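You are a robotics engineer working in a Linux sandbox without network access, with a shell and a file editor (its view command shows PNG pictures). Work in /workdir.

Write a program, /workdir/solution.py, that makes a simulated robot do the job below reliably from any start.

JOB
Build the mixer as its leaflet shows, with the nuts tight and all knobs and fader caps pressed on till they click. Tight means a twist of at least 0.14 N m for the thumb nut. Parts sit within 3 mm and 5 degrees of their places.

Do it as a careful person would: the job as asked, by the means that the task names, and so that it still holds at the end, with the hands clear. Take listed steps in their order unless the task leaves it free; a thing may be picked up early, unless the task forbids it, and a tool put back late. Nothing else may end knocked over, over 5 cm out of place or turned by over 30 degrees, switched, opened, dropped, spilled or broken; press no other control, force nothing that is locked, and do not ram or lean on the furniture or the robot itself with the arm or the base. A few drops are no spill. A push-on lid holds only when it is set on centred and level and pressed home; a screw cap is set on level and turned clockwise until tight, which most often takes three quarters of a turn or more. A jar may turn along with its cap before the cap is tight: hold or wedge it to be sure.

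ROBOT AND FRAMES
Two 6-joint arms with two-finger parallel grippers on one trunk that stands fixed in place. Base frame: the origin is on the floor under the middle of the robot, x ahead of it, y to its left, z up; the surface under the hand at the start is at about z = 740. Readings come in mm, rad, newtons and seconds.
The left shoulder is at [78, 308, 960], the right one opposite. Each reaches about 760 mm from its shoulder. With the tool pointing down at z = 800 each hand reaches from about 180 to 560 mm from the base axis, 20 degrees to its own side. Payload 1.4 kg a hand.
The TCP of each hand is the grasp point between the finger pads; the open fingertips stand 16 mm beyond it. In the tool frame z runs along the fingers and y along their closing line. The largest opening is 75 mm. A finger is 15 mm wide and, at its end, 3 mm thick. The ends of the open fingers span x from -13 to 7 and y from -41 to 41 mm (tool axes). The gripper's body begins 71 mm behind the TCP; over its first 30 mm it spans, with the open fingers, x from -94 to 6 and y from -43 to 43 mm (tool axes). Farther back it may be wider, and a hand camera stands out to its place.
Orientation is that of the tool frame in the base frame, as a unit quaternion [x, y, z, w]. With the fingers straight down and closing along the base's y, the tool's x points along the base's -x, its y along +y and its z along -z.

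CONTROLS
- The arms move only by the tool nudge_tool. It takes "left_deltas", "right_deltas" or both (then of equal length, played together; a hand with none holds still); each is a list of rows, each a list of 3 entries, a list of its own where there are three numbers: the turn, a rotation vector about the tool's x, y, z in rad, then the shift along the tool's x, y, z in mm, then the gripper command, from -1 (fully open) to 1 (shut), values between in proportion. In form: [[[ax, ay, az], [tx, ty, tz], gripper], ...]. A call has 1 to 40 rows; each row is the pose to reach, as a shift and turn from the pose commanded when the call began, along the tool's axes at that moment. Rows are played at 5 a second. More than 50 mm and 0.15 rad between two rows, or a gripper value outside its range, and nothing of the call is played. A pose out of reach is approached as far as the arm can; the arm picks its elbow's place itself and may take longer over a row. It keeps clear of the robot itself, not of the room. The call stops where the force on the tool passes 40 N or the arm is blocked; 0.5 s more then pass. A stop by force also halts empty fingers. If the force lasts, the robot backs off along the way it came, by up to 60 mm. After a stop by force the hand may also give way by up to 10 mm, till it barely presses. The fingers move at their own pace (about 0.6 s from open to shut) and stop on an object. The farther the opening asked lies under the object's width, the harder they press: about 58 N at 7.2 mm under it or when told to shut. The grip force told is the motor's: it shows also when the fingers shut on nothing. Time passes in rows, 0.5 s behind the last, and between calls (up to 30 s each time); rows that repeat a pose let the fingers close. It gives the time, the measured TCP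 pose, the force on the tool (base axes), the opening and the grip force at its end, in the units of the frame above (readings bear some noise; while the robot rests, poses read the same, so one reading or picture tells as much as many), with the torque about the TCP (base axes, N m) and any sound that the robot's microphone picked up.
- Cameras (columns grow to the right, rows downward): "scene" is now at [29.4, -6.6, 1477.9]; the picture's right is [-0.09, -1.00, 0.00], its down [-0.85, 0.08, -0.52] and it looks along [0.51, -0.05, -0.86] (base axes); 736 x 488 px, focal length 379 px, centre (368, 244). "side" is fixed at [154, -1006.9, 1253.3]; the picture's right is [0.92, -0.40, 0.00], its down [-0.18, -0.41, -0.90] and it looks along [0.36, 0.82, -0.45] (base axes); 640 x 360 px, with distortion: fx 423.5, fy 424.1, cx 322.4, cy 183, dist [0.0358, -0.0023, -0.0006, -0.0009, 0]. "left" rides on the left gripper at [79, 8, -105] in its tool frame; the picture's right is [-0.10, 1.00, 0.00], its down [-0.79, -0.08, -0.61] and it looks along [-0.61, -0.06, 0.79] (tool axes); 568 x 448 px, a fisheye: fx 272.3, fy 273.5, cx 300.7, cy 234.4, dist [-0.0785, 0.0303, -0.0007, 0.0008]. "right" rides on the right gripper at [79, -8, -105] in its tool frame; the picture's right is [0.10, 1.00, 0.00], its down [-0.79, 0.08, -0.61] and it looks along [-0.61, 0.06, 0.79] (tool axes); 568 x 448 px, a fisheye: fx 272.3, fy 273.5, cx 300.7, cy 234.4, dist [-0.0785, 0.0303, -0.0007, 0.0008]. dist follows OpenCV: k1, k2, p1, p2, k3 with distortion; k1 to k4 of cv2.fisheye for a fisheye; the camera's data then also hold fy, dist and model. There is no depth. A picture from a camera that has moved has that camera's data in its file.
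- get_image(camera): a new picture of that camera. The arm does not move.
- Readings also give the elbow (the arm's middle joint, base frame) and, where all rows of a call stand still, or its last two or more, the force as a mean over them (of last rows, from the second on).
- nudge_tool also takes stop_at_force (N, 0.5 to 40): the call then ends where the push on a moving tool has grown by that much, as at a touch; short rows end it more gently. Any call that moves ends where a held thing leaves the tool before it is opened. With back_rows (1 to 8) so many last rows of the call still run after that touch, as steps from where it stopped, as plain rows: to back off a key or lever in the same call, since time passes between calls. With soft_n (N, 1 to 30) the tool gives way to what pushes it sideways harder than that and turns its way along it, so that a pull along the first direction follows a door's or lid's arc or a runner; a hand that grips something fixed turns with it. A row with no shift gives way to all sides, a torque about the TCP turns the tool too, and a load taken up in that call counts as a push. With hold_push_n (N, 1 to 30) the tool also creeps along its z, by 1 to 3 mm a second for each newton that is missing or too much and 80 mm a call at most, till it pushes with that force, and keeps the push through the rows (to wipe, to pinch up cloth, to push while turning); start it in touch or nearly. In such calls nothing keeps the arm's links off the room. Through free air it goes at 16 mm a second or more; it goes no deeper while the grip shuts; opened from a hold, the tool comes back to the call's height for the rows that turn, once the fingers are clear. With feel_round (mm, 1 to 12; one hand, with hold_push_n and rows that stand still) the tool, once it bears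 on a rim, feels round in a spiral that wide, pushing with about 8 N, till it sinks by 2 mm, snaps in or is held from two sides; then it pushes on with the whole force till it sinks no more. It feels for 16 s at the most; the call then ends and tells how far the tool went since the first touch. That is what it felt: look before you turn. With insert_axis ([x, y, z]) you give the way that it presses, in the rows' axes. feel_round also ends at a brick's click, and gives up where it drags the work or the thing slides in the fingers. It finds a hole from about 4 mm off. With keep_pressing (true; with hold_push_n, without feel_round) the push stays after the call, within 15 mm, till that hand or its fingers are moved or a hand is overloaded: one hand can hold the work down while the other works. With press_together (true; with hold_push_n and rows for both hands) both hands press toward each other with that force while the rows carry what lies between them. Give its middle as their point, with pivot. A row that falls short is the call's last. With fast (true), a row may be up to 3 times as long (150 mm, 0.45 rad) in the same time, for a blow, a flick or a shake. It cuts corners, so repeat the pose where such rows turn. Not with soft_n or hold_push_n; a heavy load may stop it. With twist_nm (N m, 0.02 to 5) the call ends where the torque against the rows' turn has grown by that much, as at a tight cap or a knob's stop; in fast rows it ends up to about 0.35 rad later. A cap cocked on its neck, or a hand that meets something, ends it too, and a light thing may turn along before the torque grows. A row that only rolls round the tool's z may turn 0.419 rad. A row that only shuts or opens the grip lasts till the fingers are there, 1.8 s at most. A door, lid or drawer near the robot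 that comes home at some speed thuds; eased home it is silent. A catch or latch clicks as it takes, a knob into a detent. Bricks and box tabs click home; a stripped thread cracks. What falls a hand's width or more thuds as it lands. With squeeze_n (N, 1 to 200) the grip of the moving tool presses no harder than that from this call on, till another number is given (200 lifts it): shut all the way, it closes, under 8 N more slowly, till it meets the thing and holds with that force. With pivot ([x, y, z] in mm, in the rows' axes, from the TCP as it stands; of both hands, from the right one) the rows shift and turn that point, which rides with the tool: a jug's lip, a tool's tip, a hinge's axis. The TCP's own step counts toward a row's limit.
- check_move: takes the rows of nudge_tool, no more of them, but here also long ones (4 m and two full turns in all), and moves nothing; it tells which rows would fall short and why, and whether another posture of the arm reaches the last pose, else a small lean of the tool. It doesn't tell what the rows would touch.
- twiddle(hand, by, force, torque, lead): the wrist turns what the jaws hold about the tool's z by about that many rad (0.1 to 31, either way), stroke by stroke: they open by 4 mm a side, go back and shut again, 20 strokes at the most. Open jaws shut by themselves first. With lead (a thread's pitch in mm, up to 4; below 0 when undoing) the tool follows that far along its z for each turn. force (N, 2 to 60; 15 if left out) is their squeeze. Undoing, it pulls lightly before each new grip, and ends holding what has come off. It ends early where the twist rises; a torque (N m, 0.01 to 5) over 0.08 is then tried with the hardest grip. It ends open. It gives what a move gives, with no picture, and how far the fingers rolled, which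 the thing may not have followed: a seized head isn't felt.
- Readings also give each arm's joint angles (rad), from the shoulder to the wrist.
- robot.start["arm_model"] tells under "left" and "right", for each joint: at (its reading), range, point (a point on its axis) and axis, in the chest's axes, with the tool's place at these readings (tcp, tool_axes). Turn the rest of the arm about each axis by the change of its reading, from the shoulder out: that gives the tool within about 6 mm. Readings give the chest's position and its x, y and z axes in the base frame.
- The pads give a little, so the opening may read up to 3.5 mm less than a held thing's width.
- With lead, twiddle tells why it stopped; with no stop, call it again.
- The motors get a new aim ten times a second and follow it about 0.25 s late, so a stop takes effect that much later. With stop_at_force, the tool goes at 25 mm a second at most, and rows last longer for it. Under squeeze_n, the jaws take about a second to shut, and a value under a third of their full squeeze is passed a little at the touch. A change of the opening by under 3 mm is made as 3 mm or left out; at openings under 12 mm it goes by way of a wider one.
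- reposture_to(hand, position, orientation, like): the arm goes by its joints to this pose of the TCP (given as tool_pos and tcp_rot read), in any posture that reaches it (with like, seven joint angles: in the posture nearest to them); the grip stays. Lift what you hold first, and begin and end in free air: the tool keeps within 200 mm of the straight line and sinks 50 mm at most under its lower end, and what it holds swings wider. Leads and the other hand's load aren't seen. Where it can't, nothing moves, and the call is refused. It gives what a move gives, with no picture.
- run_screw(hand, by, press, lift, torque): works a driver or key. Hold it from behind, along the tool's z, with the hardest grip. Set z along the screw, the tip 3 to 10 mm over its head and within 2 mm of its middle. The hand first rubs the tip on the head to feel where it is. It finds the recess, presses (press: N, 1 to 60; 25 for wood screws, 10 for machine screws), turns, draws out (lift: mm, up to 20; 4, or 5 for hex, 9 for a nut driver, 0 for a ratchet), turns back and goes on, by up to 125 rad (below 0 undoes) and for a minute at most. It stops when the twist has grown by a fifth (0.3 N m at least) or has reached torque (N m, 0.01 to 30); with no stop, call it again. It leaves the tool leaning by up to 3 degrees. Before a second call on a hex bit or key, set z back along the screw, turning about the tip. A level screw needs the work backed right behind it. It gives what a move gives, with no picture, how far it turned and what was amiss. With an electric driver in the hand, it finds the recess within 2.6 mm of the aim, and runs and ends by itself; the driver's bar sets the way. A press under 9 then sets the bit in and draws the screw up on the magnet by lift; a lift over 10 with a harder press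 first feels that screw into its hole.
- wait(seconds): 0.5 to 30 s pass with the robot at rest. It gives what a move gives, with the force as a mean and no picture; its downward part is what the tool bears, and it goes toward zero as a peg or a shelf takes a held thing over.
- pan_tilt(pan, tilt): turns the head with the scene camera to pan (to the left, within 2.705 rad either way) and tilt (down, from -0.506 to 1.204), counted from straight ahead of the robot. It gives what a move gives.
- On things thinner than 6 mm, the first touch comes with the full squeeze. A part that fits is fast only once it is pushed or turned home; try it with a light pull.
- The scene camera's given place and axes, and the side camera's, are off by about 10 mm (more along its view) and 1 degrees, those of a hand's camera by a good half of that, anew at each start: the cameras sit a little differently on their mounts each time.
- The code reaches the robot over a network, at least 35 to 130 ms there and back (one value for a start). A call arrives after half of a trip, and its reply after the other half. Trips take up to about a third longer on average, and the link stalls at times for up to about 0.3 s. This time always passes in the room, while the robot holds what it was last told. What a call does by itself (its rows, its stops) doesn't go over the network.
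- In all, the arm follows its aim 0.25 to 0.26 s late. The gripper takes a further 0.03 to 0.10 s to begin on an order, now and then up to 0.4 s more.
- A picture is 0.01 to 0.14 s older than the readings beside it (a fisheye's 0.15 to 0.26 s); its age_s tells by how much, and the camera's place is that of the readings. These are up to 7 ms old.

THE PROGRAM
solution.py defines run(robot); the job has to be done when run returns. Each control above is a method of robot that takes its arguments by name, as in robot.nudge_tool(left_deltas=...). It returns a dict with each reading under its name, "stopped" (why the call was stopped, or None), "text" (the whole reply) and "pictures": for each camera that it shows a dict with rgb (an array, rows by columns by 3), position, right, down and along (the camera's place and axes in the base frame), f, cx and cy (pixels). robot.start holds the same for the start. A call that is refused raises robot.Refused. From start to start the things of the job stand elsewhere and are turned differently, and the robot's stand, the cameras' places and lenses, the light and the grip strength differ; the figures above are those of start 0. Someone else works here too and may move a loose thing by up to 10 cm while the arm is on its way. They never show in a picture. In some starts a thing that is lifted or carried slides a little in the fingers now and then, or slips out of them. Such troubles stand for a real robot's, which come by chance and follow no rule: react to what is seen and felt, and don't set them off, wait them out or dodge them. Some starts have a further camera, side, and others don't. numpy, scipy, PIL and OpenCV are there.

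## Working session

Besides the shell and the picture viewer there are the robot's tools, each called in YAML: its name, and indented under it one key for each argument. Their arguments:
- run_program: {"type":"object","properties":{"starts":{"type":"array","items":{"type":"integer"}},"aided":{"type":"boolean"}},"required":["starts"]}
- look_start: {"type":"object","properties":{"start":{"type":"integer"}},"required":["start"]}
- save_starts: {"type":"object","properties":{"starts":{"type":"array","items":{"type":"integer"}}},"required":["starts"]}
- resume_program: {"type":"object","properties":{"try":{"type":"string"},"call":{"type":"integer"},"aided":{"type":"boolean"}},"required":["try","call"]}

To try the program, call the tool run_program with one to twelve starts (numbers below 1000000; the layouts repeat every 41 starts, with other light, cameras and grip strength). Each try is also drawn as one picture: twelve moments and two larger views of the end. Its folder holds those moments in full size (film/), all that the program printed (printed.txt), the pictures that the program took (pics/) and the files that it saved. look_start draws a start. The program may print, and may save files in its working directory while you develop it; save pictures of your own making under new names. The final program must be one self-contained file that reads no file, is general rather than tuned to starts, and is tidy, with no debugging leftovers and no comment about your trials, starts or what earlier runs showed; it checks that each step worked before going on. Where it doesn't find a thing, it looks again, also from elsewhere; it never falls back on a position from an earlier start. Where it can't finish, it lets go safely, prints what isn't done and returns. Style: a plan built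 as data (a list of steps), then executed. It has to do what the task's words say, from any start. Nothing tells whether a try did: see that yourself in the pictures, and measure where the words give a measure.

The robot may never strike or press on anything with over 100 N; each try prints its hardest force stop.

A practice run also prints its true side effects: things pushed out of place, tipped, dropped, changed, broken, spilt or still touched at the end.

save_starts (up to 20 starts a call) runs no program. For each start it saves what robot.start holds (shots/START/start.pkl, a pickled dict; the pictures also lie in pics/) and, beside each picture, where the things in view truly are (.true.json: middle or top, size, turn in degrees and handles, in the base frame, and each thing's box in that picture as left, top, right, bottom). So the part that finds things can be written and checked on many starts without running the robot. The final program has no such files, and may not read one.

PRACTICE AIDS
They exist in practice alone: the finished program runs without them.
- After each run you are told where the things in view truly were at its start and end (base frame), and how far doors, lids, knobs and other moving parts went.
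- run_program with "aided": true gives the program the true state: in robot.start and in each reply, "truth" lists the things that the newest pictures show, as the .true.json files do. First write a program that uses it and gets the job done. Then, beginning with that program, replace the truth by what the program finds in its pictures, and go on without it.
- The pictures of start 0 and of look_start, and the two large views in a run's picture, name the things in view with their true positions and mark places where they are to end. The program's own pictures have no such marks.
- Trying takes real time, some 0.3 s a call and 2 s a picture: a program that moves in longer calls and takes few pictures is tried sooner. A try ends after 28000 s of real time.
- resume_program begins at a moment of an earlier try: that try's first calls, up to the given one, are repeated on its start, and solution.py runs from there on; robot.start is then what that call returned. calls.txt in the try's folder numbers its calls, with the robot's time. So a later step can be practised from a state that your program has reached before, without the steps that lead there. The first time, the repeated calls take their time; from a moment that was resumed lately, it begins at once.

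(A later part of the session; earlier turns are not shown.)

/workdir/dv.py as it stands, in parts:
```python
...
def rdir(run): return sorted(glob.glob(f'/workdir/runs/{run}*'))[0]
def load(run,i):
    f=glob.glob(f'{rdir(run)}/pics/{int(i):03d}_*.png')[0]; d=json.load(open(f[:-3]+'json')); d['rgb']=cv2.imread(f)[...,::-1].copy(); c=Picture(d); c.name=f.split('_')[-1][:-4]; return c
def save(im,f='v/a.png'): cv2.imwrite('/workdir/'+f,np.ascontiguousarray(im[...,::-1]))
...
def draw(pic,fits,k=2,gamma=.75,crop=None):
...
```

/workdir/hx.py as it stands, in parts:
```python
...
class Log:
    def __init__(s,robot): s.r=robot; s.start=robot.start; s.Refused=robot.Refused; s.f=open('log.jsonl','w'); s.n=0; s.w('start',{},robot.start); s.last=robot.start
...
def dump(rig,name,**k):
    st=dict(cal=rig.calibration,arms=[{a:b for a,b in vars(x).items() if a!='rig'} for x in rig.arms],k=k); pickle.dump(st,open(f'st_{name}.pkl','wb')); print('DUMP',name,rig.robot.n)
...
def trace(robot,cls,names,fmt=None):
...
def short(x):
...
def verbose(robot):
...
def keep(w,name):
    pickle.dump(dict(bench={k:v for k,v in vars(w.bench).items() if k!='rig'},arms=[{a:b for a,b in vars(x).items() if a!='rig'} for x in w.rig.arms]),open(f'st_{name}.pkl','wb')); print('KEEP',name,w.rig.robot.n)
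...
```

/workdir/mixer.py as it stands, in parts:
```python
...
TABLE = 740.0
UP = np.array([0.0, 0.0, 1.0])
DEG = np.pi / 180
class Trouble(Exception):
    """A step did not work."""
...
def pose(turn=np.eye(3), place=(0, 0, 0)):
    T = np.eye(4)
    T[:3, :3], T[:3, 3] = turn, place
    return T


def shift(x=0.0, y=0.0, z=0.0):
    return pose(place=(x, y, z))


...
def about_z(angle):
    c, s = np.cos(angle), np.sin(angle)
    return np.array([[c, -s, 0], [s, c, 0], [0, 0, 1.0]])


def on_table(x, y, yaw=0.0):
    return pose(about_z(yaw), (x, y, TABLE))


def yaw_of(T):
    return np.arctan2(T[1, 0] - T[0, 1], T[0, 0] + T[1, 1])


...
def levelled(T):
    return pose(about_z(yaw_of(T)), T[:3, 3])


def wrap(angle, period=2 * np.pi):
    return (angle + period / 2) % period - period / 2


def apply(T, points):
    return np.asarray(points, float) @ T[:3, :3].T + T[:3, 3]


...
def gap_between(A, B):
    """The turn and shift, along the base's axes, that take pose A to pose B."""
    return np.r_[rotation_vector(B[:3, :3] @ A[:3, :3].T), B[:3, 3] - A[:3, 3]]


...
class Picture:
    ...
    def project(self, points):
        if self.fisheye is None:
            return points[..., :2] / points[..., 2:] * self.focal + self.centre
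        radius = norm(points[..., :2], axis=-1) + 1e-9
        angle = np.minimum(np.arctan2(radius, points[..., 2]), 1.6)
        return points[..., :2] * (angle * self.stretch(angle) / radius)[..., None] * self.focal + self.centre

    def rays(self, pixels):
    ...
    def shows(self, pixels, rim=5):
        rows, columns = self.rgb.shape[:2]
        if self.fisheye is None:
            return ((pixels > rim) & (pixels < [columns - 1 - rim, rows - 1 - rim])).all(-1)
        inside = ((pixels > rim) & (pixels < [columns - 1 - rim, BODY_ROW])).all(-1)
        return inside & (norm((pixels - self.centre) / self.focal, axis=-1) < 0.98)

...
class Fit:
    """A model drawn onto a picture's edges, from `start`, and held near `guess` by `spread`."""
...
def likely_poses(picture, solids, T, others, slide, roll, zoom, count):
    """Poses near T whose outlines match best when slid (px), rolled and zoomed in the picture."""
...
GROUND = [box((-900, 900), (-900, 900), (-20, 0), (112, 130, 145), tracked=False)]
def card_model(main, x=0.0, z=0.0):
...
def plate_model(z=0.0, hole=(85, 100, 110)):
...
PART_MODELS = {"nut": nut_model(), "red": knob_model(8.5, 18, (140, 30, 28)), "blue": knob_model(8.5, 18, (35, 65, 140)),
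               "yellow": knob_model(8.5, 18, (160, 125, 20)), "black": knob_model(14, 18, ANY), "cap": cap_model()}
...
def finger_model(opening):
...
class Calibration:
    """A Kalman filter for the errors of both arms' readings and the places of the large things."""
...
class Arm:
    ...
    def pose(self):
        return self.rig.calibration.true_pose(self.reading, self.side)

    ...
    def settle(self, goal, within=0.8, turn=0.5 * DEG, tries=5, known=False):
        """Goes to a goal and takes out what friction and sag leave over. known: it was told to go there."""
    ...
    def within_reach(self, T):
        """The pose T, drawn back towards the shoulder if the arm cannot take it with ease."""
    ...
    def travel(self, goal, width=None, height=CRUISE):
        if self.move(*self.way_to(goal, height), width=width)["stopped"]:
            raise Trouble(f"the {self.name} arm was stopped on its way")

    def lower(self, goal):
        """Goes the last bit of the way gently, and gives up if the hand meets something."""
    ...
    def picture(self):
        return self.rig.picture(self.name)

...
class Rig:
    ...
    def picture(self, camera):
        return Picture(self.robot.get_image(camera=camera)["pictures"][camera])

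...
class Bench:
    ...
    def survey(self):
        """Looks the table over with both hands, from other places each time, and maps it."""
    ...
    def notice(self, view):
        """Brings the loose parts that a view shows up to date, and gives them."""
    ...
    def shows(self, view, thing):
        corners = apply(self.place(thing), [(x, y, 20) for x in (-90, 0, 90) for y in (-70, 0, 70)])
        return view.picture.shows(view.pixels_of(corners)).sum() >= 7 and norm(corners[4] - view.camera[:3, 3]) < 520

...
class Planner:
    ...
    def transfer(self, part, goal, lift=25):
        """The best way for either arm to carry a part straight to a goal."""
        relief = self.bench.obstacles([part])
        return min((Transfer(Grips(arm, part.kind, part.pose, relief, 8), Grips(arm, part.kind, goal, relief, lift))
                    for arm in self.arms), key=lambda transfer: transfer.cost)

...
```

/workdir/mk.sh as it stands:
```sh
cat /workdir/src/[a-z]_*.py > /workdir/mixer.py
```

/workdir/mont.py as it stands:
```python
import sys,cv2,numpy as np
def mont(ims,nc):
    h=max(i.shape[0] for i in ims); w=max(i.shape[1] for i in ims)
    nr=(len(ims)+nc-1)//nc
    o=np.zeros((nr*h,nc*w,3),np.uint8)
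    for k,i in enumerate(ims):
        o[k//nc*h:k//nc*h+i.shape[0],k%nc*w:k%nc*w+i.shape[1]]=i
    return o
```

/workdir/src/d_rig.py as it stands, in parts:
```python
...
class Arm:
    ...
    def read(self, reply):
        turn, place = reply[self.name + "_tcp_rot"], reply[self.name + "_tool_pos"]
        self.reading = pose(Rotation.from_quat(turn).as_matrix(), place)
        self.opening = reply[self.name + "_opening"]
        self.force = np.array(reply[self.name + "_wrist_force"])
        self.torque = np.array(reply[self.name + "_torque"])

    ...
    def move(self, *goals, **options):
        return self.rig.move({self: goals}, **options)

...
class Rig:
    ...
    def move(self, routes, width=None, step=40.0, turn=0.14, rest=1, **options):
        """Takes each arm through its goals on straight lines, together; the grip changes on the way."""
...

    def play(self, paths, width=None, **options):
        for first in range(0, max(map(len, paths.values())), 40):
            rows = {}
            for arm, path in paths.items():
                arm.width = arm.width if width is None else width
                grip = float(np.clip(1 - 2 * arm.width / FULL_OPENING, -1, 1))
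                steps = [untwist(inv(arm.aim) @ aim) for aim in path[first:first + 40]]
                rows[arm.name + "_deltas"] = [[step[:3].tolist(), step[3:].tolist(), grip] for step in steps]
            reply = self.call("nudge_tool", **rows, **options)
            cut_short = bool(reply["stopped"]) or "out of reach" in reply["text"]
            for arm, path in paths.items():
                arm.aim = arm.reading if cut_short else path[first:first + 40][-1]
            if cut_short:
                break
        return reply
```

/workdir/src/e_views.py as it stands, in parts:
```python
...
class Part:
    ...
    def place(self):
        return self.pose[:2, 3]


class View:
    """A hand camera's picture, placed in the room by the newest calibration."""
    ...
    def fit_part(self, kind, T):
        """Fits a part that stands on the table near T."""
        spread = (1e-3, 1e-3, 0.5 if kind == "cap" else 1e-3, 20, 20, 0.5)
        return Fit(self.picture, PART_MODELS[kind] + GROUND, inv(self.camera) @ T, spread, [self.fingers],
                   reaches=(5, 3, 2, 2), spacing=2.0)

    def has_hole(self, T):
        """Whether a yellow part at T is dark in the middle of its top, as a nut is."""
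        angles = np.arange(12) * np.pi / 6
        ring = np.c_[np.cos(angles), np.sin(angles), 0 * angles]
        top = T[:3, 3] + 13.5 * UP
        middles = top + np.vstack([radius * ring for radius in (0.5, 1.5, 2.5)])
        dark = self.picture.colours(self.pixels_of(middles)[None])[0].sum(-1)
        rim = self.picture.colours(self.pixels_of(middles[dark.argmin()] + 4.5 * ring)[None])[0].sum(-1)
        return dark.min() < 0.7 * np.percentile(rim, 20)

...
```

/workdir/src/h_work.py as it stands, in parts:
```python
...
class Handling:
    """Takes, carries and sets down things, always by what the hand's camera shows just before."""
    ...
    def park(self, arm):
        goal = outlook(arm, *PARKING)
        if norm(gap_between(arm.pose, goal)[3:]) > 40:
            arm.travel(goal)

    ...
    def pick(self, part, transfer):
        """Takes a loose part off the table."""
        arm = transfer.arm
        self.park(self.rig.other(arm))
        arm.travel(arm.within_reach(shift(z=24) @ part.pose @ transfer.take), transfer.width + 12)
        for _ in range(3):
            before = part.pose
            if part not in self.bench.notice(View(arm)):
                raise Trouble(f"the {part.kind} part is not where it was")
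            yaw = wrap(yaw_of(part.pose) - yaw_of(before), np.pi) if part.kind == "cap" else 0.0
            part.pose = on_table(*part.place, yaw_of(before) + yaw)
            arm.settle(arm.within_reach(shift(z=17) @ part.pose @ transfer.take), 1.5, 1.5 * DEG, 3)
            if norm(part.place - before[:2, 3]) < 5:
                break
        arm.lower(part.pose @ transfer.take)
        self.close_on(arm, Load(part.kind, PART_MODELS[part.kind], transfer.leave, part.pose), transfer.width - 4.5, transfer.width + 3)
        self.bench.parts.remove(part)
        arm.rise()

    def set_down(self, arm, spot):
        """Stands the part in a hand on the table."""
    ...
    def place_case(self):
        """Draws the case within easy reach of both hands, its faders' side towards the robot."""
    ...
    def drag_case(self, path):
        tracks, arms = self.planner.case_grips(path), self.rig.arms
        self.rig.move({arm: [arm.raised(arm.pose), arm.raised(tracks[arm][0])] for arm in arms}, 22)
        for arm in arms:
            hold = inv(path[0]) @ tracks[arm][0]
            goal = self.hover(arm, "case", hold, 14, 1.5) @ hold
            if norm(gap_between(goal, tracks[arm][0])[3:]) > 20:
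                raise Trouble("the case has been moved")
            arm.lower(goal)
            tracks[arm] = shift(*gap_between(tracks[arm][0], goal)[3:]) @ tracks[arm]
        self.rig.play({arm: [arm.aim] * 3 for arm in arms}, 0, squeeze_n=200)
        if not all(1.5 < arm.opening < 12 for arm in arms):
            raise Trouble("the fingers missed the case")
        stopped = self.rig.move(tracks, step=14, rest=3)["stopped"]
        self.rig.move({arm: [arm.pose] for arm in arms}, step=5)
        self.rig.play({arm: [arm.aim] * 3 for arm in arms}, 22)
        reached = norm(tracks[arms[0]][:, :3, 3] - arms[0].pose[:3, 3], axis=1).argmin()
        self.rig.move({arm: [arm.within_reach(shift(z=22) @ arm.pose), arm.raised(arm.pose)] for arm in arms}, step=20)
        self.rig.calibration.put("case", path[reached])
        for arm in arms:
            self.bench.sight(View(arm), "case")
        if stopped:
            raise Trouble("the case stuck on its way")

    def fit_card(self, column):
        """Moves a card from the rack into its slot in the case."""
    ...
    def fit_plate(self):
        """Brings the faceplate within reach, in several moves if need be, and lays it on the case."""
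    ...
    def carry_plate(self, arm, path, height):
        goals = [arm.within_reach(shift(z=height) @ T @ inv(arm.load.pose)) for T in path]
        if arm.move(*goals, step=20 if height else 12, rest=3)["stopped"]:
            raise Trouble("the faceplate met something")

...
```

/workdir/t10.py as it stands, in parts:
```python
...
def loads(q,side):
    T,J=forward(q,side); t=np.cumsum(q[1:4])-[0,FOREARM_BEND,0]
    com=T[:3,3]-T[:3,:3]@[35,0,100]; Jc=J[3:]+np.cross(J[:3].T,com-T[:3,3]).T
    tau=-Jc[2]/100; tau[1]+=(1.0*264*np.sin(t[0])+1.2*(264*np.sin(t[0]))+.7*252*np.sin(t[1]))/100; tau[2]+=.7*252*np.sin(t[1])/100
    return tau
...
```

```bash
cd /workdir; for d in runs/017_* runs/018_*; do echo $d $(stat -c %y $d/log.jsonl | cut -c12-19) $(ls -l --time-style=full-iso $d/pics | sed -n '2p;$p' | awk '{print substr($7,1,8)}'); done; cat > lg.py <<'E'
import sys,json,glob,numpy as np
from scipy.spatial.transform import Rotation as Ro
d=sorted(glob.glob(f'runs/{sys.argv[1]}*'))[0]; a,b=int(sys.argv[2]),int(sys.argv[3]); arms=sys.argv[4:] or ['left','right']
for l in open(d+'/log.jsonl'):
    e=json.loads(l)
    if a<=e['n']<=b and e['call']!='get_image':
        r=e['r']; print(e['n'],'t%.1f'%r['time'],{k[:7]:v for k,v in e['args'].items()},*['%s %s F%s T%s op%s'%(k[0],r[k+'_tool_pos'],r[k+'_wrist_force'],r[k+'_torque'],r[k+'_opening']) for k in arms],(r.get('stopped') or '')[:60],*r['extra'])
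E
python3 lg.py 018 88 93;  python3 lg.py 018 186 192
```

```text
runs/017_start1 01:15:03 00:00:00 00:00:00
runs/017_start10 01:15:19 00:00:00 00:00:00
runs/017_start12 01:15:05 00:00:00 00:00:00
runs/017_start13 01:15:04 00:00:00 00:00:00
runs/017_start17 01:15:19 00:00:00 00:00:00
runs/017_start24 01:15:19 00:00:00 00:00:00
runs/017_start4 01:15:01 00:00:00 00:00:00
runs/017_start7 01:15:16 00:00:00 00:00:00
runs/018_start7 01:48:46 00:00:00 00:00:00
88 t135.6 {'right_d': 4, 'stop_at': 20} l [517.2, 123.4, 807.6] F[2.4, -0.8, 2.8] T[0.1, 0.06, 0.02] op22.1 r [519.3, -93.2, 810.2] F[0.1, -0.1, 0.6] T[0.0, 0.03, 0.02] op22.1 
89 t137.0 {'left_de': 3, 'right_d': 3, 'squeeze': 200} l [517.1, 123.2, 807.6] F[2.3, -0.2, 1.1] T[0.06, 0.04, -0.01] op5.0 r [519.4, -93.1, 810.1] F[2.3, 0.6, 1.1] T[-0.01, 0.13, -0.01] op5.0 
90 t140.8 {'left_de': 16, 'right_d': 16} l [406.6, 111.8, 807.5] F[7.1, 0.7, 1.3] T[-0.06, -0.19, 0.01] op5.0 r [402.2, -99.2, 809.3] F[6.4, 0.9, 0.2] T[-0.04, -0.2, 0.01] op5.0 
91 t143.0 {'left_de': 8, 'right_d': 8} l [407.7, 112.3, 807.7] F[-2.9, 2.7, 4.0] T[-0.06, -0.11, 0.01] op5.0 r [402.4, -99.6, 809.1] F[-2.7, -0.7, 0.2] T[-0.03, -0.13, -0.02] op5.0 
92 t144.4 {'left_de': 3, 'right_d': 3} l [408.4, 110.8, 807.5] F[0.8, -0.5, 0.9] T[0.06, -0.02, 0.0] op22.1 r [403.9, -97.6, 809.1] F[-0.5, -0.4, 0.8] T[0.03, -0.01, 0.01] op22.1 
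93 t146.0 {'left_de': 5, 'right_d': 5} l [410.0, 110.9, 864.6] F[4.7, -3.8, -1.3] T[0.08, 0.02, 0.05] op22.1 r [405.9, -96.5, 870.4] F[-0.7, -0.5, -1.1] T[0.03, -0.05, 0.02] op22.1 
186 t247.7 {'right_d': 4, 'stop_at': 20} l [402.5, 113.8, 806.5] F[0.4, 0.2, 0.1] T[0.0, -0.02, -0.01] op22.1 r [398.5, -101.8, 810.7] F[-0.8, -0.6, 0.3] T[0.02, 0.03, 0.02] op22.1 
187 t248.7 {'right_d': 2} l [402.5, 113.9, 806.5] F[0.0, 0.4, 0.2] T[0.03, -0.01, -0.04] op22.1 r [399.9, -101.5, 809.1] F[-2.3, -1.7, 0.9] T[0.01, -0.01, 0.02] op22.1 
188 t250.0 {'left_de': 3, 'right_d': 3, 'squeeze': 200} l [402.3, 113.7, 806.6] F[0.7, -0.3, -0.2] T[0.02, -0.02, -0.02] op5.0 r [400.1, -101.2, 809.2] F[0.3, -0.8, -0.3] T[0.01, -0.02, -0.02] op5.0 
189 t251.8 {'left_de': 6, 'right_d': 6} l [397.5, 111.7, 806.7] F[7.5, 0.2, 4.2] T[0.04, 0.2, 0.01] op5.0 r [396.0, -100.5, 809.5] F[8.2, 1.0, 4.9] T[-0.03, 0.05, 0.03] op5.0 
190 t253.4 {'left_de': 5, 'right_d': 5} l [400.3, 111.8, 806.9] F[2.3, -0.3, 2.6] T[0.06, 0.11, 0.02] op5.0 r [398.4, -100.4, 809.4] F[0.1, -1.0, 2.9] T[0.02, -0.04, 0.0] op5.0 
191 t254.8 {'left_de': 3, 'right_d': 3} l [400.5, 110.8, 807.3] F[-0.1, -0.5, 0.9] T[0.01, -0.02, 0.0] op22.1 r [397.2, -100.7, 808.9] F[-2.2, -1.4, 0.5] T[-0.03, -0.02, 0.01] op22.1 
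192 t256.4 {'left_de': 5, 'right_d': 5} l [400.1, 111.4, 867.2] F[0.8, 0.4, -0.9] T[-0.01, 0.01, 0.0] op22.1 r [397.3, -101.5, 868.0] F[0.4, -0.3, -1.3] T[-0.01, 0.0, 0.01] op22.1 
```

```bash
cd /workdir; python3 - <<'E'
p='src/h_work.py'; s=open(p).read()
s=s.replace('''        stopped = self.rig.move(tracks, step=14, rest=3)["stopped"]
''','''        stopped = self.rig.drag(tracks)
''')
s=s.replace('''        if arm.move(*goals, step=20 if height else 12, rest=3)["stopped"]:
            raise''','''        if arm.move(*goals, step=20, rest=3)["stopped"] if height else self.rig.drag({arm: goals}):
            raise''')
open(p,'w').write(s)
p='src/d_rig.py'; s=open(p).read()
s=s.replace('''    def play(self, paths, width=None, **options):''','''    def drag(self, routes):
        """Follows routes against friction and makes up what the hands trail; says whether they were stopped."""
        stopped = self.move(routes, step=14, rest=3)["stopped"]
        lags = {arm: gap_between(arm.pose, goals[-1])[3:5] for arm, goals in routes.items()}
        if not stopped and max(map(norm, lags.values())) > 5:
            ends = {arm: [shift(*np.clip(lags[arm], -35, 35)) @ goals[-1]] for arm, goals in routes.items()}
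            stopped = self.move(ends, step=10, rest=3)["stopped"]
        return bool(stopped)

    def play(self, paths, width=None, **options):''')
open(p,'w').write(s)
E
cat >> hx.py <<'E'
import contextlib,sys
@contextlib.contextmanager
def quiet(tail=3):
    with open('out.txt','w',buffering=1) as f, contextlib.redirect_stdout(f):
        try: yield
        except Exception: traceback.print_exc(file=sys.stdout)
    print(''.join(l[:200].rstrip()+'\n' for l in open('out.txt').readlines()[-tail:]))
E
cat > solution.py <<'E'
import sys; sys.path.insert(0,'/workdir')
from hx import *
def run(robot):
  with quiet():
    robot=Log(robot); verbose(robot)
    trace(robot,Handling,'hover close_on pick set_down drag_case fit_card slide_in take_plate carry_plate leave_plate lay_plate'.split())
    w=Handling(robot); w.bench.survey(); print(*[short(p) for p in w.bench.parts])
    w.place_case()
    for k in range(4): w.fit_card(k)
    keep(w,'cards')
    w.fit_plate()
    for a in w.rig.arms: w.park(a)
    keep(w,'plate')
E
sh mk.sh; python3 -c "import hx"
```

```text
(no output)
```

run_program:
  starts: [7,10,4,17]
  aided: true

```text
start 7: the program ran to its end; ended at 38 s after 24 calls; force stops 0; side effects: none; picture: runs/019_start7/film.png
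truly, at the start (base frame, mm): mixer case middle [596.0, 14.0, 770.0], turned -89.0 degrees; channel card middle [579.0, 363.0, 776.0], turned -92.0 degrees; channel card middle [574.0, 231.0, 776.0], turned -92.0 degrees; channel card middle [578.0, 319.0, 776.0], turned -92.0 degrees; main card middle [576.0, 275.0, 776.0], turned -92.0 degrees; faceplate middle [744.0, -406.0, 758.0], turned -95.0 degrees; thumb nut middle [454.0, 222.0, 746.0], turned -88.0 degrees; thumb nut middle [401.0, 208.0, 746.0], turned 56.0 degrees; thumb nut middle [452.0, -88.0, 746.0], turned 82.0 degrees; thumb nut middle [475.0, -354.0, 746.0], turned 153.0 degrees; red knob middle [382.0, 113.0, 749.0], turned -2.0 degrees; red knob middle [380.0, 261.0, 749.0], turned 33.0 degrees; red knob middle [402.0, -167.0, 749.0], turned -149.0 degrees; blue knob middle [697.0, 328.0, 749.0], turned -92.0 degrees; blue knob middle [500.0, -158.0, 749.0], turned -164.0 degrees; blue knob middle [429.0, 103.0, 749.0], turned 170.0 degrees
truly, at the end (base frame, mm): mixer case middle [596.0, 14.0, 770.0], turned -89.0 degrees; channel card middle [579.0, 363.0, 776.0], turned -92.0 degrees; channel card middle [574.0, 231.0, 776.0], turned -92.0 degrees; channel card middle [578.0, 319.0, 776.0], turned -92.0 degrees; main card middle [576.0, 275.0, 776.0], turned -92.0 degrees; faceplate middle [744.0, -406.0, 758.0], turned -95.0 degrees; thumb nut middle [454.0, 222.0, 746.0], turned -88.0 degrees; thumb nut middle [401.0, 208.0, 746.0], turned 56.0 degrees; thumb nut middle [452.0, -88.0, 746.0], turned 82.0 degrees; thumb nut middle [475.0, -354.0, 746.0], turned 153.0 degrees; red knob middle [382.0, 113.0, 749.0], turned -2.0 degrees; red knob middle [380.0, 261.0, 749.0],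 turned 33.0 degrees; red knob middle [402.0, -167.0, 749.0], turned -149.0 degrees; blue knob middle [697.0, 328.0, 749.0], turned -92.0 degrees; blue knob middle [500.0, -158.0, 749.0], turned -164.0 degrees; blue knob middle [429.0, 103.0, 749.0], turned 170.0 degrees
  File "/workdir/mixer.py", line 1380, in pick
    raise Trouble(f"the {part.kind} part is not where it was")
mixer.Trouble: the blue part is not where it was

start 10: the program ran to its end; ended at 99 s after 58 calls; force stops 0; side effects: none; picture: runs/019_start10/film.png
truly, at the start (base frame, mm): mixer case middle [622.0, 4.0, 770.0], turned 76.0 degrees; channel card middle [627.0, 383.0, 776.0], turned -75.0 degrees; channel card middle [661.0, 255.0, 776.0], turned -75.0 degrees; channel card middle [639.0, 340.0, 776.0], turned -75.0 degrees; main card middle [650.0, 298.0, 776.0], turned -75.0 degrees; faceplate middle [673.0, -339.0, 758.0], turned -117.0 degrees; thumb nut middle [406.0, 168.0, 746.0], turned -79.0 degrees; thumb nut middle [463.0, 183.0, 746.0], turned -93.0 degrees; thumb nut middle [499.0, -210.0, 746.0], turned 146.0 degrees; thumb nut middle [501.0, -269.0, 746.0], turned -100.0 degrees; red knob middle [375.0, 292.0, 749.0], turned -67.0 degrees; red knob middle [508.0, 349.0, 749.0], turned -15.0 degrees; red knob middle [508.0, -319.0, 749.0], turned 105.0 degrees; blue knob middle [507.0, 429.0, 749.0], turned 22.0 degrees; blue knob middle [492.0, -382.0, 749.0], turned -76.0 degrees; blue knob middle [523.0, 476.0, 749.0], turned -145.0 degrees
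truly, at the end (base frame, mm): mixer case middle [622.0, 4.0, 770.0], turned 76.0 degrees; channel card middle [627.0, 383.0, 776.0], turned -75.0 degrees; channel card middle [661.0, 255.0, 776.0], turned -75.0 degrees; channel card middle [639.0, 340.0, 776.0], turned -75.0 degrees; main card middle [650.0, 298.0, 776.0], turned -75.0 degrees; faceplate middle [673.0, -339.0, 758.0], turned -117.0 degrees; thumb nut middle [406.0, 168.0, 746.0], turned -79.0 degrees; thumb nut middle [552.0, 134.0, 746.0], turned 95.0 degrees; thumb nut middle [499.0, -210.0, 746.0], turned 146.0 degrees; thumb nut middle [501.0, -269.0, 746.0], turned -100.0 degrees; red knob middle [375.0, 292.0, 749.0], turned -67.0 degrees; red knob middle [508.0, 349.0, 749.0], turned -15.0 degrees; red knob middle [508.0, -319.0, 749.0], turned 105.0 degrees; blue knob middle [507.0, 429.0, 749.0], turned 22.0 degrees; blue knob middle [492.0, -382.0, 749.0], turned -76.0 degrees; blue knob middle [523.0, 476.0, 749.0], turned -145.0 degrees
  File "/workdir/mixer.py", line 668, in travel
    raise Trouble(f"the {self.name} arm was stopped on its way")
mixer.Trouble: the left arm was stopped on its way

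start 4: the program ran to its end; ended at 135 s after 80 calls; force stops 0; side effects: none; picture: runs/019_start4/film.png
truly, at the start (base frame, mm): mixer case middle [675.0, -14.0, 770.0], turned -95.0 degrees; channel card middle [650.0, 355.0, 776.0], turned -89.0 degrees; channel card middle [653.0, 223.0, 776.0], turned -89.0 degrees; channel card middle [651.0, 311.0, 776.0], turned -89.0 degrees; main card middle [652.0, 267.0, 776.0], turned -89.0 degrees; faceplate middle [760.0, -406.0, 758.0], turned 40.0 degrees; thumb nut middle [444.0, 172.0, 746.0], turned -15.0 degrees; thumb nut middle [479.0, 123.0, 746.0], turned 175.0 degrees; thumb nut middle [439.0, 23.0, 746.0], turned 36.0 degrees; thumb nut middle [451.0, -285.0, 746.0], turned 57.0 degrees; red knob middle [427.0, 128.0, 749.0], turned 143.0 degrees; red knob middle [532.0, 392.0, 749.0], turned 116.0 degrees; red knob middle [493.0, -247.0, 749.0], turned -136.0 degrees; blue knob middle [440.0, -162.0, 749.0], turned 127.0 degrees; blue knob middle [521.0, -59.0, 749.0], turned -40.0 degrees; blue knob middle [444.0, -49.0, 749.0], turned 83.0 degrees
truly, at the end (base frame, mm): mixer case middle [675.0, -14.0, 770.0], turned -95.0 degrees; channel card middle [650.0, 355.0, 776.0], turned -89.0 degrees; channel card middle [653.0, 223.0, 776.0], turned -89.0 degrees; channel card middle [651.0, 311.0, 776.0], turned -89.0 degrees; main card middle [652.0, 267.0, 776.0], turned -89.0 degrees; faceplate middle [760.0, -406.0, 758.0], turned 40.0 degrees; thumb nut middle [444.0, 172.0, 746.0], turned -15.0 degrees; thumb nut middle [435.0, 312.0, 746.0], turned 174.0 degrees; thumb nut middle [438.0, -228.0, 746.0], turned -78.0 degrees; thumb nut middle [451.0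, -285.0, 746.0], turned 57.0 degrees; red knob middle [484.0, 210.0, 749.0], turned 172.0 degrees; red knob middle [532.0, 392.0, 749.0], turned 116.0 degrees; red knob middle [493.0, -247.0, 749.0], turned -136.0 degrees; blue knob middle [440.0, -162.0, 749.0], turned 127.0 degrees; blue knob middle [521.0, -59.0, 749.0], turned -40.0 degrees; blue knob middle [487.0, -197.0, 749.0], turned 54.0 degrees
  File "/workdir/mixer.py", line 1380, in pick
    raise Trouble(f"the {part.kind} part is not where it was")
mixer.Trouble: the blue part is not where it was

start 17: the program ran to its end; ended at 157 s after 98 calls; force stops 0; side effects: none; picture: runs/019_start17/film.png
truly, at the start (base frame, mm): mixer case middle [559.0, 60.0, 770.0], turned -91.0 degrees; channel card middle [546.0, 378.0, 776.0], turned -92.0 degrees; channel card middle [542.0, 246.0, 776.0], turned -92.0 degrees; channel card middle [544.0, 334.0, 776.0], turned -92.0 degrees; main card middle [543.0, 290.0, 776.0], turned -92.0 degrees; faceplate middle [632.0, -354.0, 758.0], turned -172.0 degrees; thumb nut middle [389.0, 369.0, 746.0], turned -126.0 degrees; thumb nut middle [570.0, 433.0, 746.0], turned -171.0 degrees; thumb nut middle [417.0, -314.0, 746.0], turned 88.0 degrees; thumb nut middle [460.0, -378.0, 746.0], turned 3.0 degrees; red knob middle [627.0, 451.0, 749.0], turned -26.0 degrees; red knob middle [423.0, 148.0, 749.0], turned 76.0 degrees; red knob middle [421.0, -84.0, 749.0], turned 105.0 degrees; blue knob middle [425.0, 84.0, 749.0], turned 39.0 degrees; blue knob middle [645.0, -167.0, 749.0], turned -52.0 degrees; blue knob middle [384.0, -98.0, 749.0], turned -172.0 degrees
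truly, at the end (base frame, mm): mixer case middle [559.0, 61.0, 770.0], turned -92.0 degrees; channel card middle [546.0, 379.0, 776.0], turned -92.0 degrees; channel card middle [542.0, 247.0, 776.0], turned -92.0 degrees; channel card middle [545.0, 335.0, 776.0], turned -92.0 degrees; main card middle [543.0, 291.0, 776.0], turned -92.0 degrees; faceplate middle [632.0, -354.0, 758.0], turned -172.0 degrees; thumb nut middle [389.0, 369.0, 746.0], turned -126.0 degrees; thumb nut middle [570.0, 433.0, 746.0], turned -171.0 degrees; thumb nut middle [417.0, -314.0, 746.0], turned 88.0 degrees; thumb nut middle [460.0, -378.0, 746.0], turned 3.0 degrees; red knob middle [627.0, 451.0, 749.0], turned -26.0 degrees; red knob middle [419.0, 231.0, 749.0], turned 61.0 degrees; red knob middle [392.0, -263.0, 749.0], turned 77.0 degrees; blue knob middle [374.0, 217.0, 749.0], turned 99.0 degrees; blue knob middle [645.0, -167.0, 749.0], turned -52.0 degrees; blue knob middle [480.0, -190.0, 749.0], turned 173.0 degrees
  File "/workdir/mixer.py", line 1380, in pick
    raise Trouble(f"the {part.kind} part is not where it was")
mixer.Trouble: the cap part is not where it was
```

```bash
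cd /workdir; for s in 7 4 17 10; do echo == $s; grep -v '^  File\|^    [a-z]\+[.(]\|~\|Traceback' runs/019_start$s/out.txt | tail -7 | cut -c1-330; done; python3 - <<'E'
import cv2,glob
from mont import mont
ims=[]
for s in (7,4,17,10):
    f=sorted(glob.glob(f'runs/019_start{s}/pics/*_[lr]*.png'))[-1]; ims.append(cv2.imread(f)[::-1,::-1]); print(f)
cv2.imwrite('v/a.png',mont(ims,2))
E
```

```text
== 7
red(398,-172) nut(395,205) nut(449,220) blue(423,99) red(377,109) cap(448,325) black(441,-206) blue(496,-162) nut(447,-92) red(374,257) yellow(384,41) nut(468,-360) cap(582,-224) cap(384,-397) blue(692,323)
[22-24] pick RAISED Trouble('the blue part is not where it was')
    try: yield
         ^^^^^
    try: r=f(self,*a,**k)
    raise Trouble(f"the {part.kind} part is not where it was")
mixer.Trouble: the blue part is not where it was
== 4
[71-77] set_down L(op32.0) (445.0,310.0,740.0;-90.0) -> nut(445,310)
[77-80] pick RAISED Trouble('the blue part is not where it was')
    try: yield
         ^^^^^
    try: r=f(self,*a,**k)
    raise Trouble(f"the {part.kind} part is not where it was")
mixer.Trouble: the blue part is not where it was
== 17
[90-96] set_down R(op30.3) (460.0,-185.0,740.0;-90.0) -> blue(460,-185)
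[96-98] pick RAISED Trouble('the cap part is not where it was')
    try: yield
         ^^^^^
    try: r=f(self,*a,**k)
    raise Trouble(f"the {part.kind} part is not where it was")
mixer.Trouble: the cap part is not where it was
== 10
    #58 stopped in row 6 (left hand): the held thing left the tool; the commanded pose is now the measured one
[57-58] set_down RAISED Trouble('the left arm was stopped on its way')
    try: yield
         ^^^^^
    try: r=f(self,*a,**k)
    raise Trouble(f"the {self.name} arm was stopped on its way")
mixer.Trouble: the left arm was stopped on its way
runs/019_start7/pics/028_left.png
runs/019_start4/pics/098_right.png
runs/019_start17/pics/119_right.png
runs/019_start10/pics/063_left.png
```

View /workdir/v/a.png

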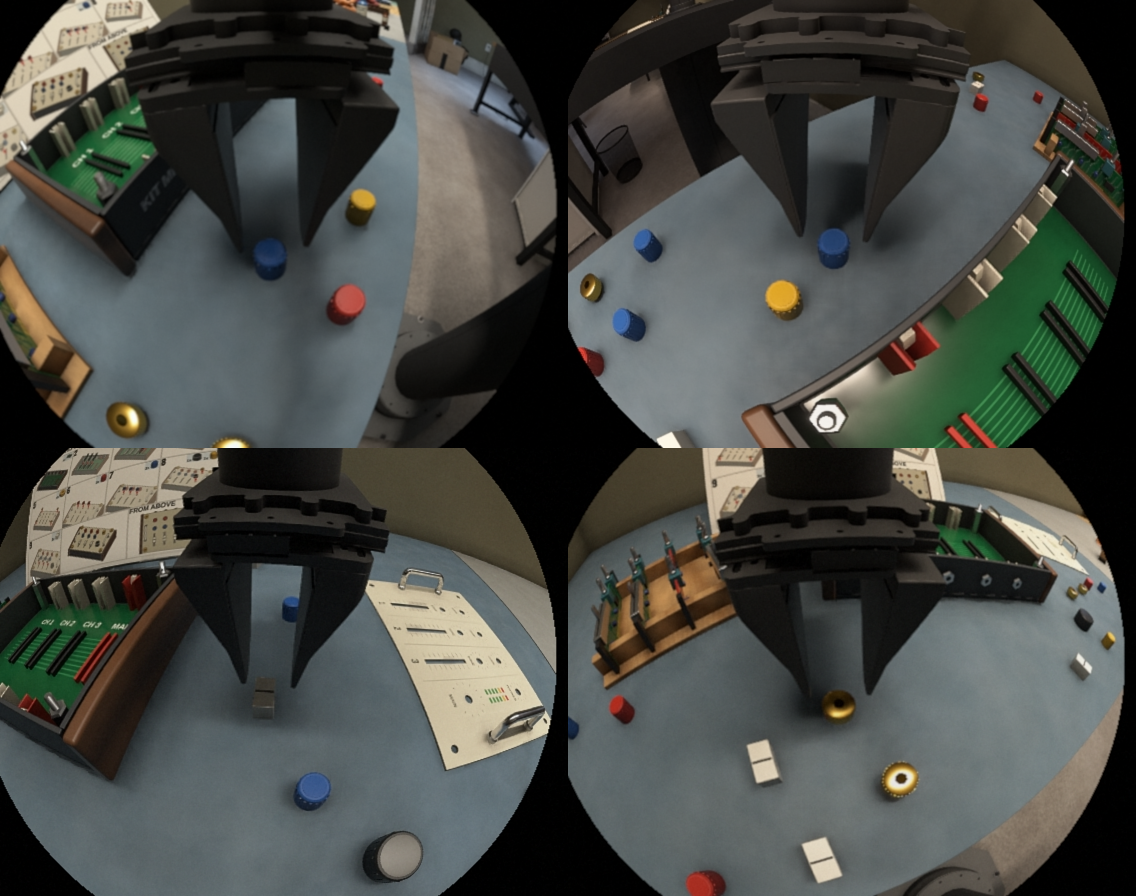

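```bash
cd /workdir; python3 lg.py 019_start10 50 58 left; grep -v '^  File\|^    [a-z]\+[.(]\|~\|Traceback' runs/019_start10/out.txt | grep -v see | head -14 | cut -c1-230; python3 lg.py 019_start10 22 24 left
```

```text
50 t88.3 {'left_de': 16} l [466.4, 185.6, 779.4] F[-0.4, -0.5, 1.3] T[-0.03, 0.03, 0.0] op31.5 
52 t89.8 {'left_de': 2} l [466.8, 185.1, 772.9] F[-3.9, 0.5, 0.5] T[-0.02, 0.02, -0.01] op31.5 
53 t90.9 {'left_de': 2} l [464.0, 185.5, 771.3] F[2.8, -1.3, 0.1] T[-0.01, 0.0, -0.01] op31.5 
54 t92.4 {'left_de': 4, 'stop_at': 20} l [464.7, 185.5, 756.4] F[-2.2, -0.4, 2.5] T[0.03, -0.07, -0.01] op31.5 
55 t93.5 {'left_de': 2} l [464.5, 185.0, 756.3] F[0.6, -0.2, 4.2] T[-0.03, 0.0, -0.01] op31.5 
56 t94.9 {'left_de': 3, 'squeeze': 200} l [464.3, 185.8, 756.4] F[0.4, -0.5, 1.5] T[0.01, 0.09, 0.03] op17.5 
57 t97.2 {'left_de': 8} l [464.3, 186.5, 861.5] F[0.3, -0.9, -1.1] T[0.0, -0.02, 0.01] op17.5 
58 t99.3 {'left_de': 13} l [445.8, 246.4, 864.6] F[3.4, -1.2, -0.6] T[0.02, 0.04, 0.03] op0.0 stopped in row 6 (left hand): the held thing left the tool; 
cap(411,0) yellow(400,-191) cap(421,75) nut(406,166) nut(491,-216) nut(462,180) nut(492,-275) black(445,-167) cap(399,-69) red(501,-326) red(376,291) blue(484,-388) red(511,344) blue(512,423) blue(529,471) cap(716,188)
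[27-28] close_on L(op12.2) cap 8.50 16 -> 
[22-29] pick cap(412,-1) T(l,20,w13,tilt20) -> 
[29-35] set_down L(op26.2) (385.0,220.0,740.0;-90.0) -> cap(385,220)
[40-41] close_on L(op23.6) cap 19.50 27 -> 
[35-42] pick cap(422,74) T(l,12,w24,tilt0) -> 
[42-49] set_down L(op37.2) (445.0,235.0,740.0;-90.0) -> cap(445,235)
[55-56] close_on L(op17.5) nut 14.50 22 -> 
[49-57] pick nut(466,180) T(l,3,w19,tilt0) -> 
    #58 stopped in row 6 (left hand): the held thing left the tool; the commanded pose is now the measured one
[57-58] set_down RAISED Trouble('the left arm was stopped on its way')
    try: yield
         ^^^^^
    try: r=f(self,*a,**k)
22 t21.4 {'left_de': 10} l [332.3, 409.3, 948.4] F[-3.9, -1.7, -2.0] T[0.02, -0.04, 0.05] op0.0 
23 t40.2 {'left_de': 18} l [409.0, 11.1, 779.8] F[-0.9, 2.5, 1.8] T[0.03, 0.07, -0.01] op25.1 
```

```bash
cd /workdir; python3 - <<'E'
p='src/e_views.py'; s=open(p).read()
s=s.replace('''    def has_hole(self, T):''','''    def find_part(self, kind, T):
        """The pose of a part that stands on the table within a finger's width or two of T, or None."""
        camera, fits = self.camera, []
        for start in [inv(camera) @ T] + likely_poses(self.picture, PART_MODELS[kind] + GROUND, inv(camera) @ T, [self.fingers],
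                                                      28, 20 * DEG * (kind == "cap"), 0, 4):
            near = camera @ start
            ray = near[:3, 3] - camera[:3, 3]
            spot = camera[:3, 3] + ray * (TABLE - camera[2, 3]) / ray[2]
            fit = self.fit_part(kind, on_table(*spot[:2], yaw_of(near)))
            if fit.quality > 0.55 and self.is_coloured_like(kind, fit.pose):
                fits.append(fit)
        return levelled(camera @ max(fits, key=lambda fit: fit.merit).pose) if fits else None

    def is_coloured_like(self, kind, T):
        """Whether the picture has a part's colour where that part would be at T in the camera's frame."""
        points = [(x, y, z) for x in (-5, 0, 5) for y in (-5, 0, 5) for z in (4, 8, 12)]
        pixels = self.picture.project(apply(T, points))
        rows, columns = np.round(pixels[self.picture.shows(pixels)]).astype(int).T[::-1]
        counts = {name: self.masks[name][rows, columns].sum() for name in ("red", "blue", "yellow")}
        own = "yellow" if kind == "nut" else kind
        return counts[own] > 8 if own in counts else max(counts.values()) < 6

    def has_hole(self, T):''')
open(p,'w').write(s)
p='src/h_work.py'; s=open(p).read()
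a=s.index("        arm.travel(arm.within_reach(shift(z=24) @ part.pose"); b=s.index("        arm.lower(part.pose @ transfer.take)")
s=s[:a]+'''        before = part.pose
        for aside in ((0, 0), (-20, 25), (-20, -25)):
            arm.travel(arm.within_reach(shift(*aside, 45) @ before @ transfer.take), transfer.width + 12)
            view = View(arm)
            self.bench.notice(view)
            found = view.find_part(part.kind, part.pose)
            if found is not None:
                break
        else:
            raise Trouble(f"the {part.kind} part is not where it was")
        yaw = wrap(yaw_of(found) - yaw_of(before), np.pi) if part.kind == "cap" else 0.0
        part.pose = on_table(*found[:2, 3], yaw_of(before) + yaw)
        arm.settle(arm.within_reach(shift(z=17) @ part.pose @ transfer.take), 1.5, 1.5 * DEG, 3)
'''+s[b:]
open(p,'w').write(s)
E
cat >> hx.py <<'E'
def record(robot):
    old=View.__init__; f=open('views.pkl','wb'); cnt=[0]
    def init(self,arm):
        old(self,arm); pickle.dump(dict(n=robot.n,name=arm.name,position=robot.last['pictures'][arm.name]['position'],tool=self.tool,tic=arm.tool_in_camera,opening=arm.opening,tint=arm.table_tint,load=arm.load and (arm.load.kind,arm.load.pose),things={k:arm.rig.calibration.place(k) for k in Calibration.THINGS},truth=robot.last.get('truth')),f); f.flush()
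    View.__init__=init
E
cat >> dv.py <<'E'
class OffView(View):
    tool=property(lambda s:s._tool)
def offview(pic,tool,tic,opening,tint,held=()):
    v=OffView.__new__(OffView); v._tool=tool
    a=type('A',(),{})(); a.picture=lambda:pic; a.reading=tool; a.fingers=lambda:(finger_model(opening),tic); a.carried=lambda:list(held); a.table_tint=tint; a.tool_in_camera=tic; a.opening=opening
    View.__init__(v,a); return v
def records(run):
    f=open(rdir(run)+'/views.pkl','rb'); out=[]
    while 1:
        try: out.append(pickle.load(f))
        except EOFError: break
    fs=[x for x in sorted(glob.glob(rdir(run)+'/pics/*_[lr]*.png'),key=lambda x:int(x.split('/')[-1].split('_')[0])) if int(x.split('/')[-1].split('_')[0])>0]
    pos=[np.array(json.load(open(x[:-3]+'json'))['position']) for x in fs]; k=0
    for r in out:
        while k<len(fs) and norm(pos[k]-r['position'])>.3: k+=1
        r['id']=int(fs[k].split('/')[-1].split('_')[0]) if k<len(fs) else None; k+=1
    return {r['n']:r for r in out}
def loadmodel(k): return PART_MODELS.get(k) or (plate_model() if k=='plate' else card_model(False))
def view(run,n,R=None):
    r=(R or records(run))[n]; v=offview(load(run,r['id']),r['tool'],r['tic'],r['opening'],r['tint'],[(loadmodel(r['load'][0]),r['tic']@r['load'][1])] if r['load'] else []); v.rec=r; return v
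E
cat > t18.py <<'E'
from dv import *
ims=[]
for run,i,kind,px,yaw in(('019_start7',28,'blue',(270,258),0),('019_start4',98,'blue',(265,247),0),('019_start17',119,'cap',(263,252),90),('019_start10',63,'nut',(270,258),0),('019_start10',63,'cap',(195,314),90),('019_start17',119,'black',(392,405),0)):
    pic=load(run,i); C=pic.pose; H,W=pic.rgb.shape[:2]; px=np.array([W-1-px[0],H-1-px[1]],float); r=C[:3,:3]@pic.rays(px); p=C[:3,3]+r*(748-C[2,3])/r[2]
    tic=inv(pose(np.eye(3),(0,0,-500))); v=offview(pic,C@tic,tic,20,np.array([-.12,.06]))
    T=v.find_part(kind,on_table(p[0]+5,p[1]-6,yaw*DEG+.2)); print(kind,None if T is None else (T[:2,3]-p[:2]).round(1))
    if T is not None: f=v.fit_part(kind,T); print(f.quality); ims.append(draw(pic,[f],5,crop=12))
save(mont(ims,6))
E
sh mk.sh; python3 t18.py
```

```text
blue None
blue None
cap None
nut [-0.7  0.5]
0.6428571428571429
cap [0.6 0.9]
0.46846846846846846
black None
```

View /workdir/v/a.png

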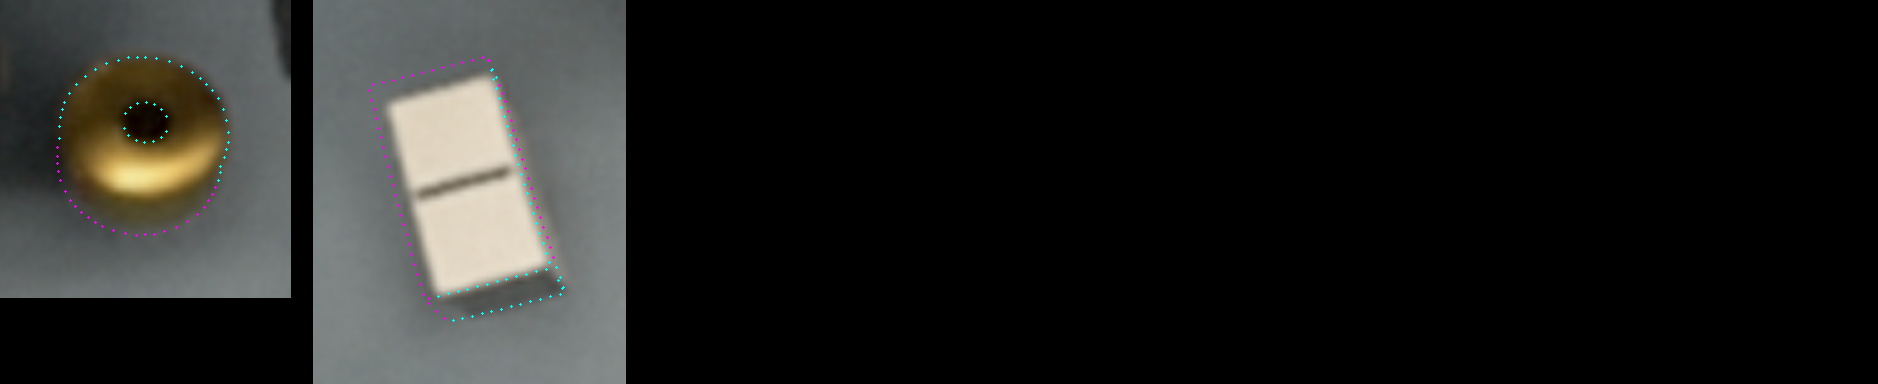

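```bash
cd /workdir; python3 - <<'E'
p='src/e_views.py'; s=open(p).read()
a=s.index("    def find_part(self, kind, T):"); b=s.index("    def is_coloured_like")
s=s[:a]+'''    def find_part(self, kind, T):
        """The pose of a part that stands within a finger's width or two of T, or None."""
        camera, solids, cap = self.camera, PART_MODELS[kind] + GROUND, kind == "cap"

        def grounded(seen):
            ray = seen[:3, 3] + 9 * UP - camera[:3, 3]
            return pose(about_z(yaw_of(seen)), camera[:3, 3] + ray * (T[2, 3] + 9 - camera[2, 3]) / ray[2] - 9 * UP)

        starts = likely_poses(self.picture, solids, inv(camera) @ T, [self.fingers], 28, 20 * DEG * cap, 0, 4)
        fits = [Fit(self.picture, solids, inv(camera) @ grounded(near), (1e-3, 1e-3, 0.5 if cap else 1e-3, 20, 20, 6),
                    [self.fingers], reaches=(5, 3, 2, 2), spacing=2.0) for near in [T] + [camera @ start for start in starts]]
        fits = [fit for fit in fits if fit.quality > 0.55 and self.is_coloured_like(kind, fit.pose)]
        self.last = max(fits, key=lambda fit: fit.merit) if fits else None
        return grounded(camera @ max(fits, key=lambda fit: fit.merit).pose) if fits else None

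'''+s[b:]
open(p,'w').write(s)
s=open('t18.py').read()
s=s.replace("f=v.fit_part(kind,T); print(f.quality)","f=v.last; print(f.quality,(C@f.pose)[2,3])")
open('t18.py','w').write(s)
E
sh mk.sh; python3 t18.py
```

```text
blue [-0.4  0.9]
0.5538461538461539 746.5970762891117
blue [ 0.6 -0.3]
0.6567164179104478 749.5394695204029
cap None
nut [-0.2  0.1]
0.8307692307692308 733.8610385339276
cap [-0.4  0.1]
0.77 726.1091080220203
black [-2.3 -0.2]
0.6407185628742516 730.5188031393837
```

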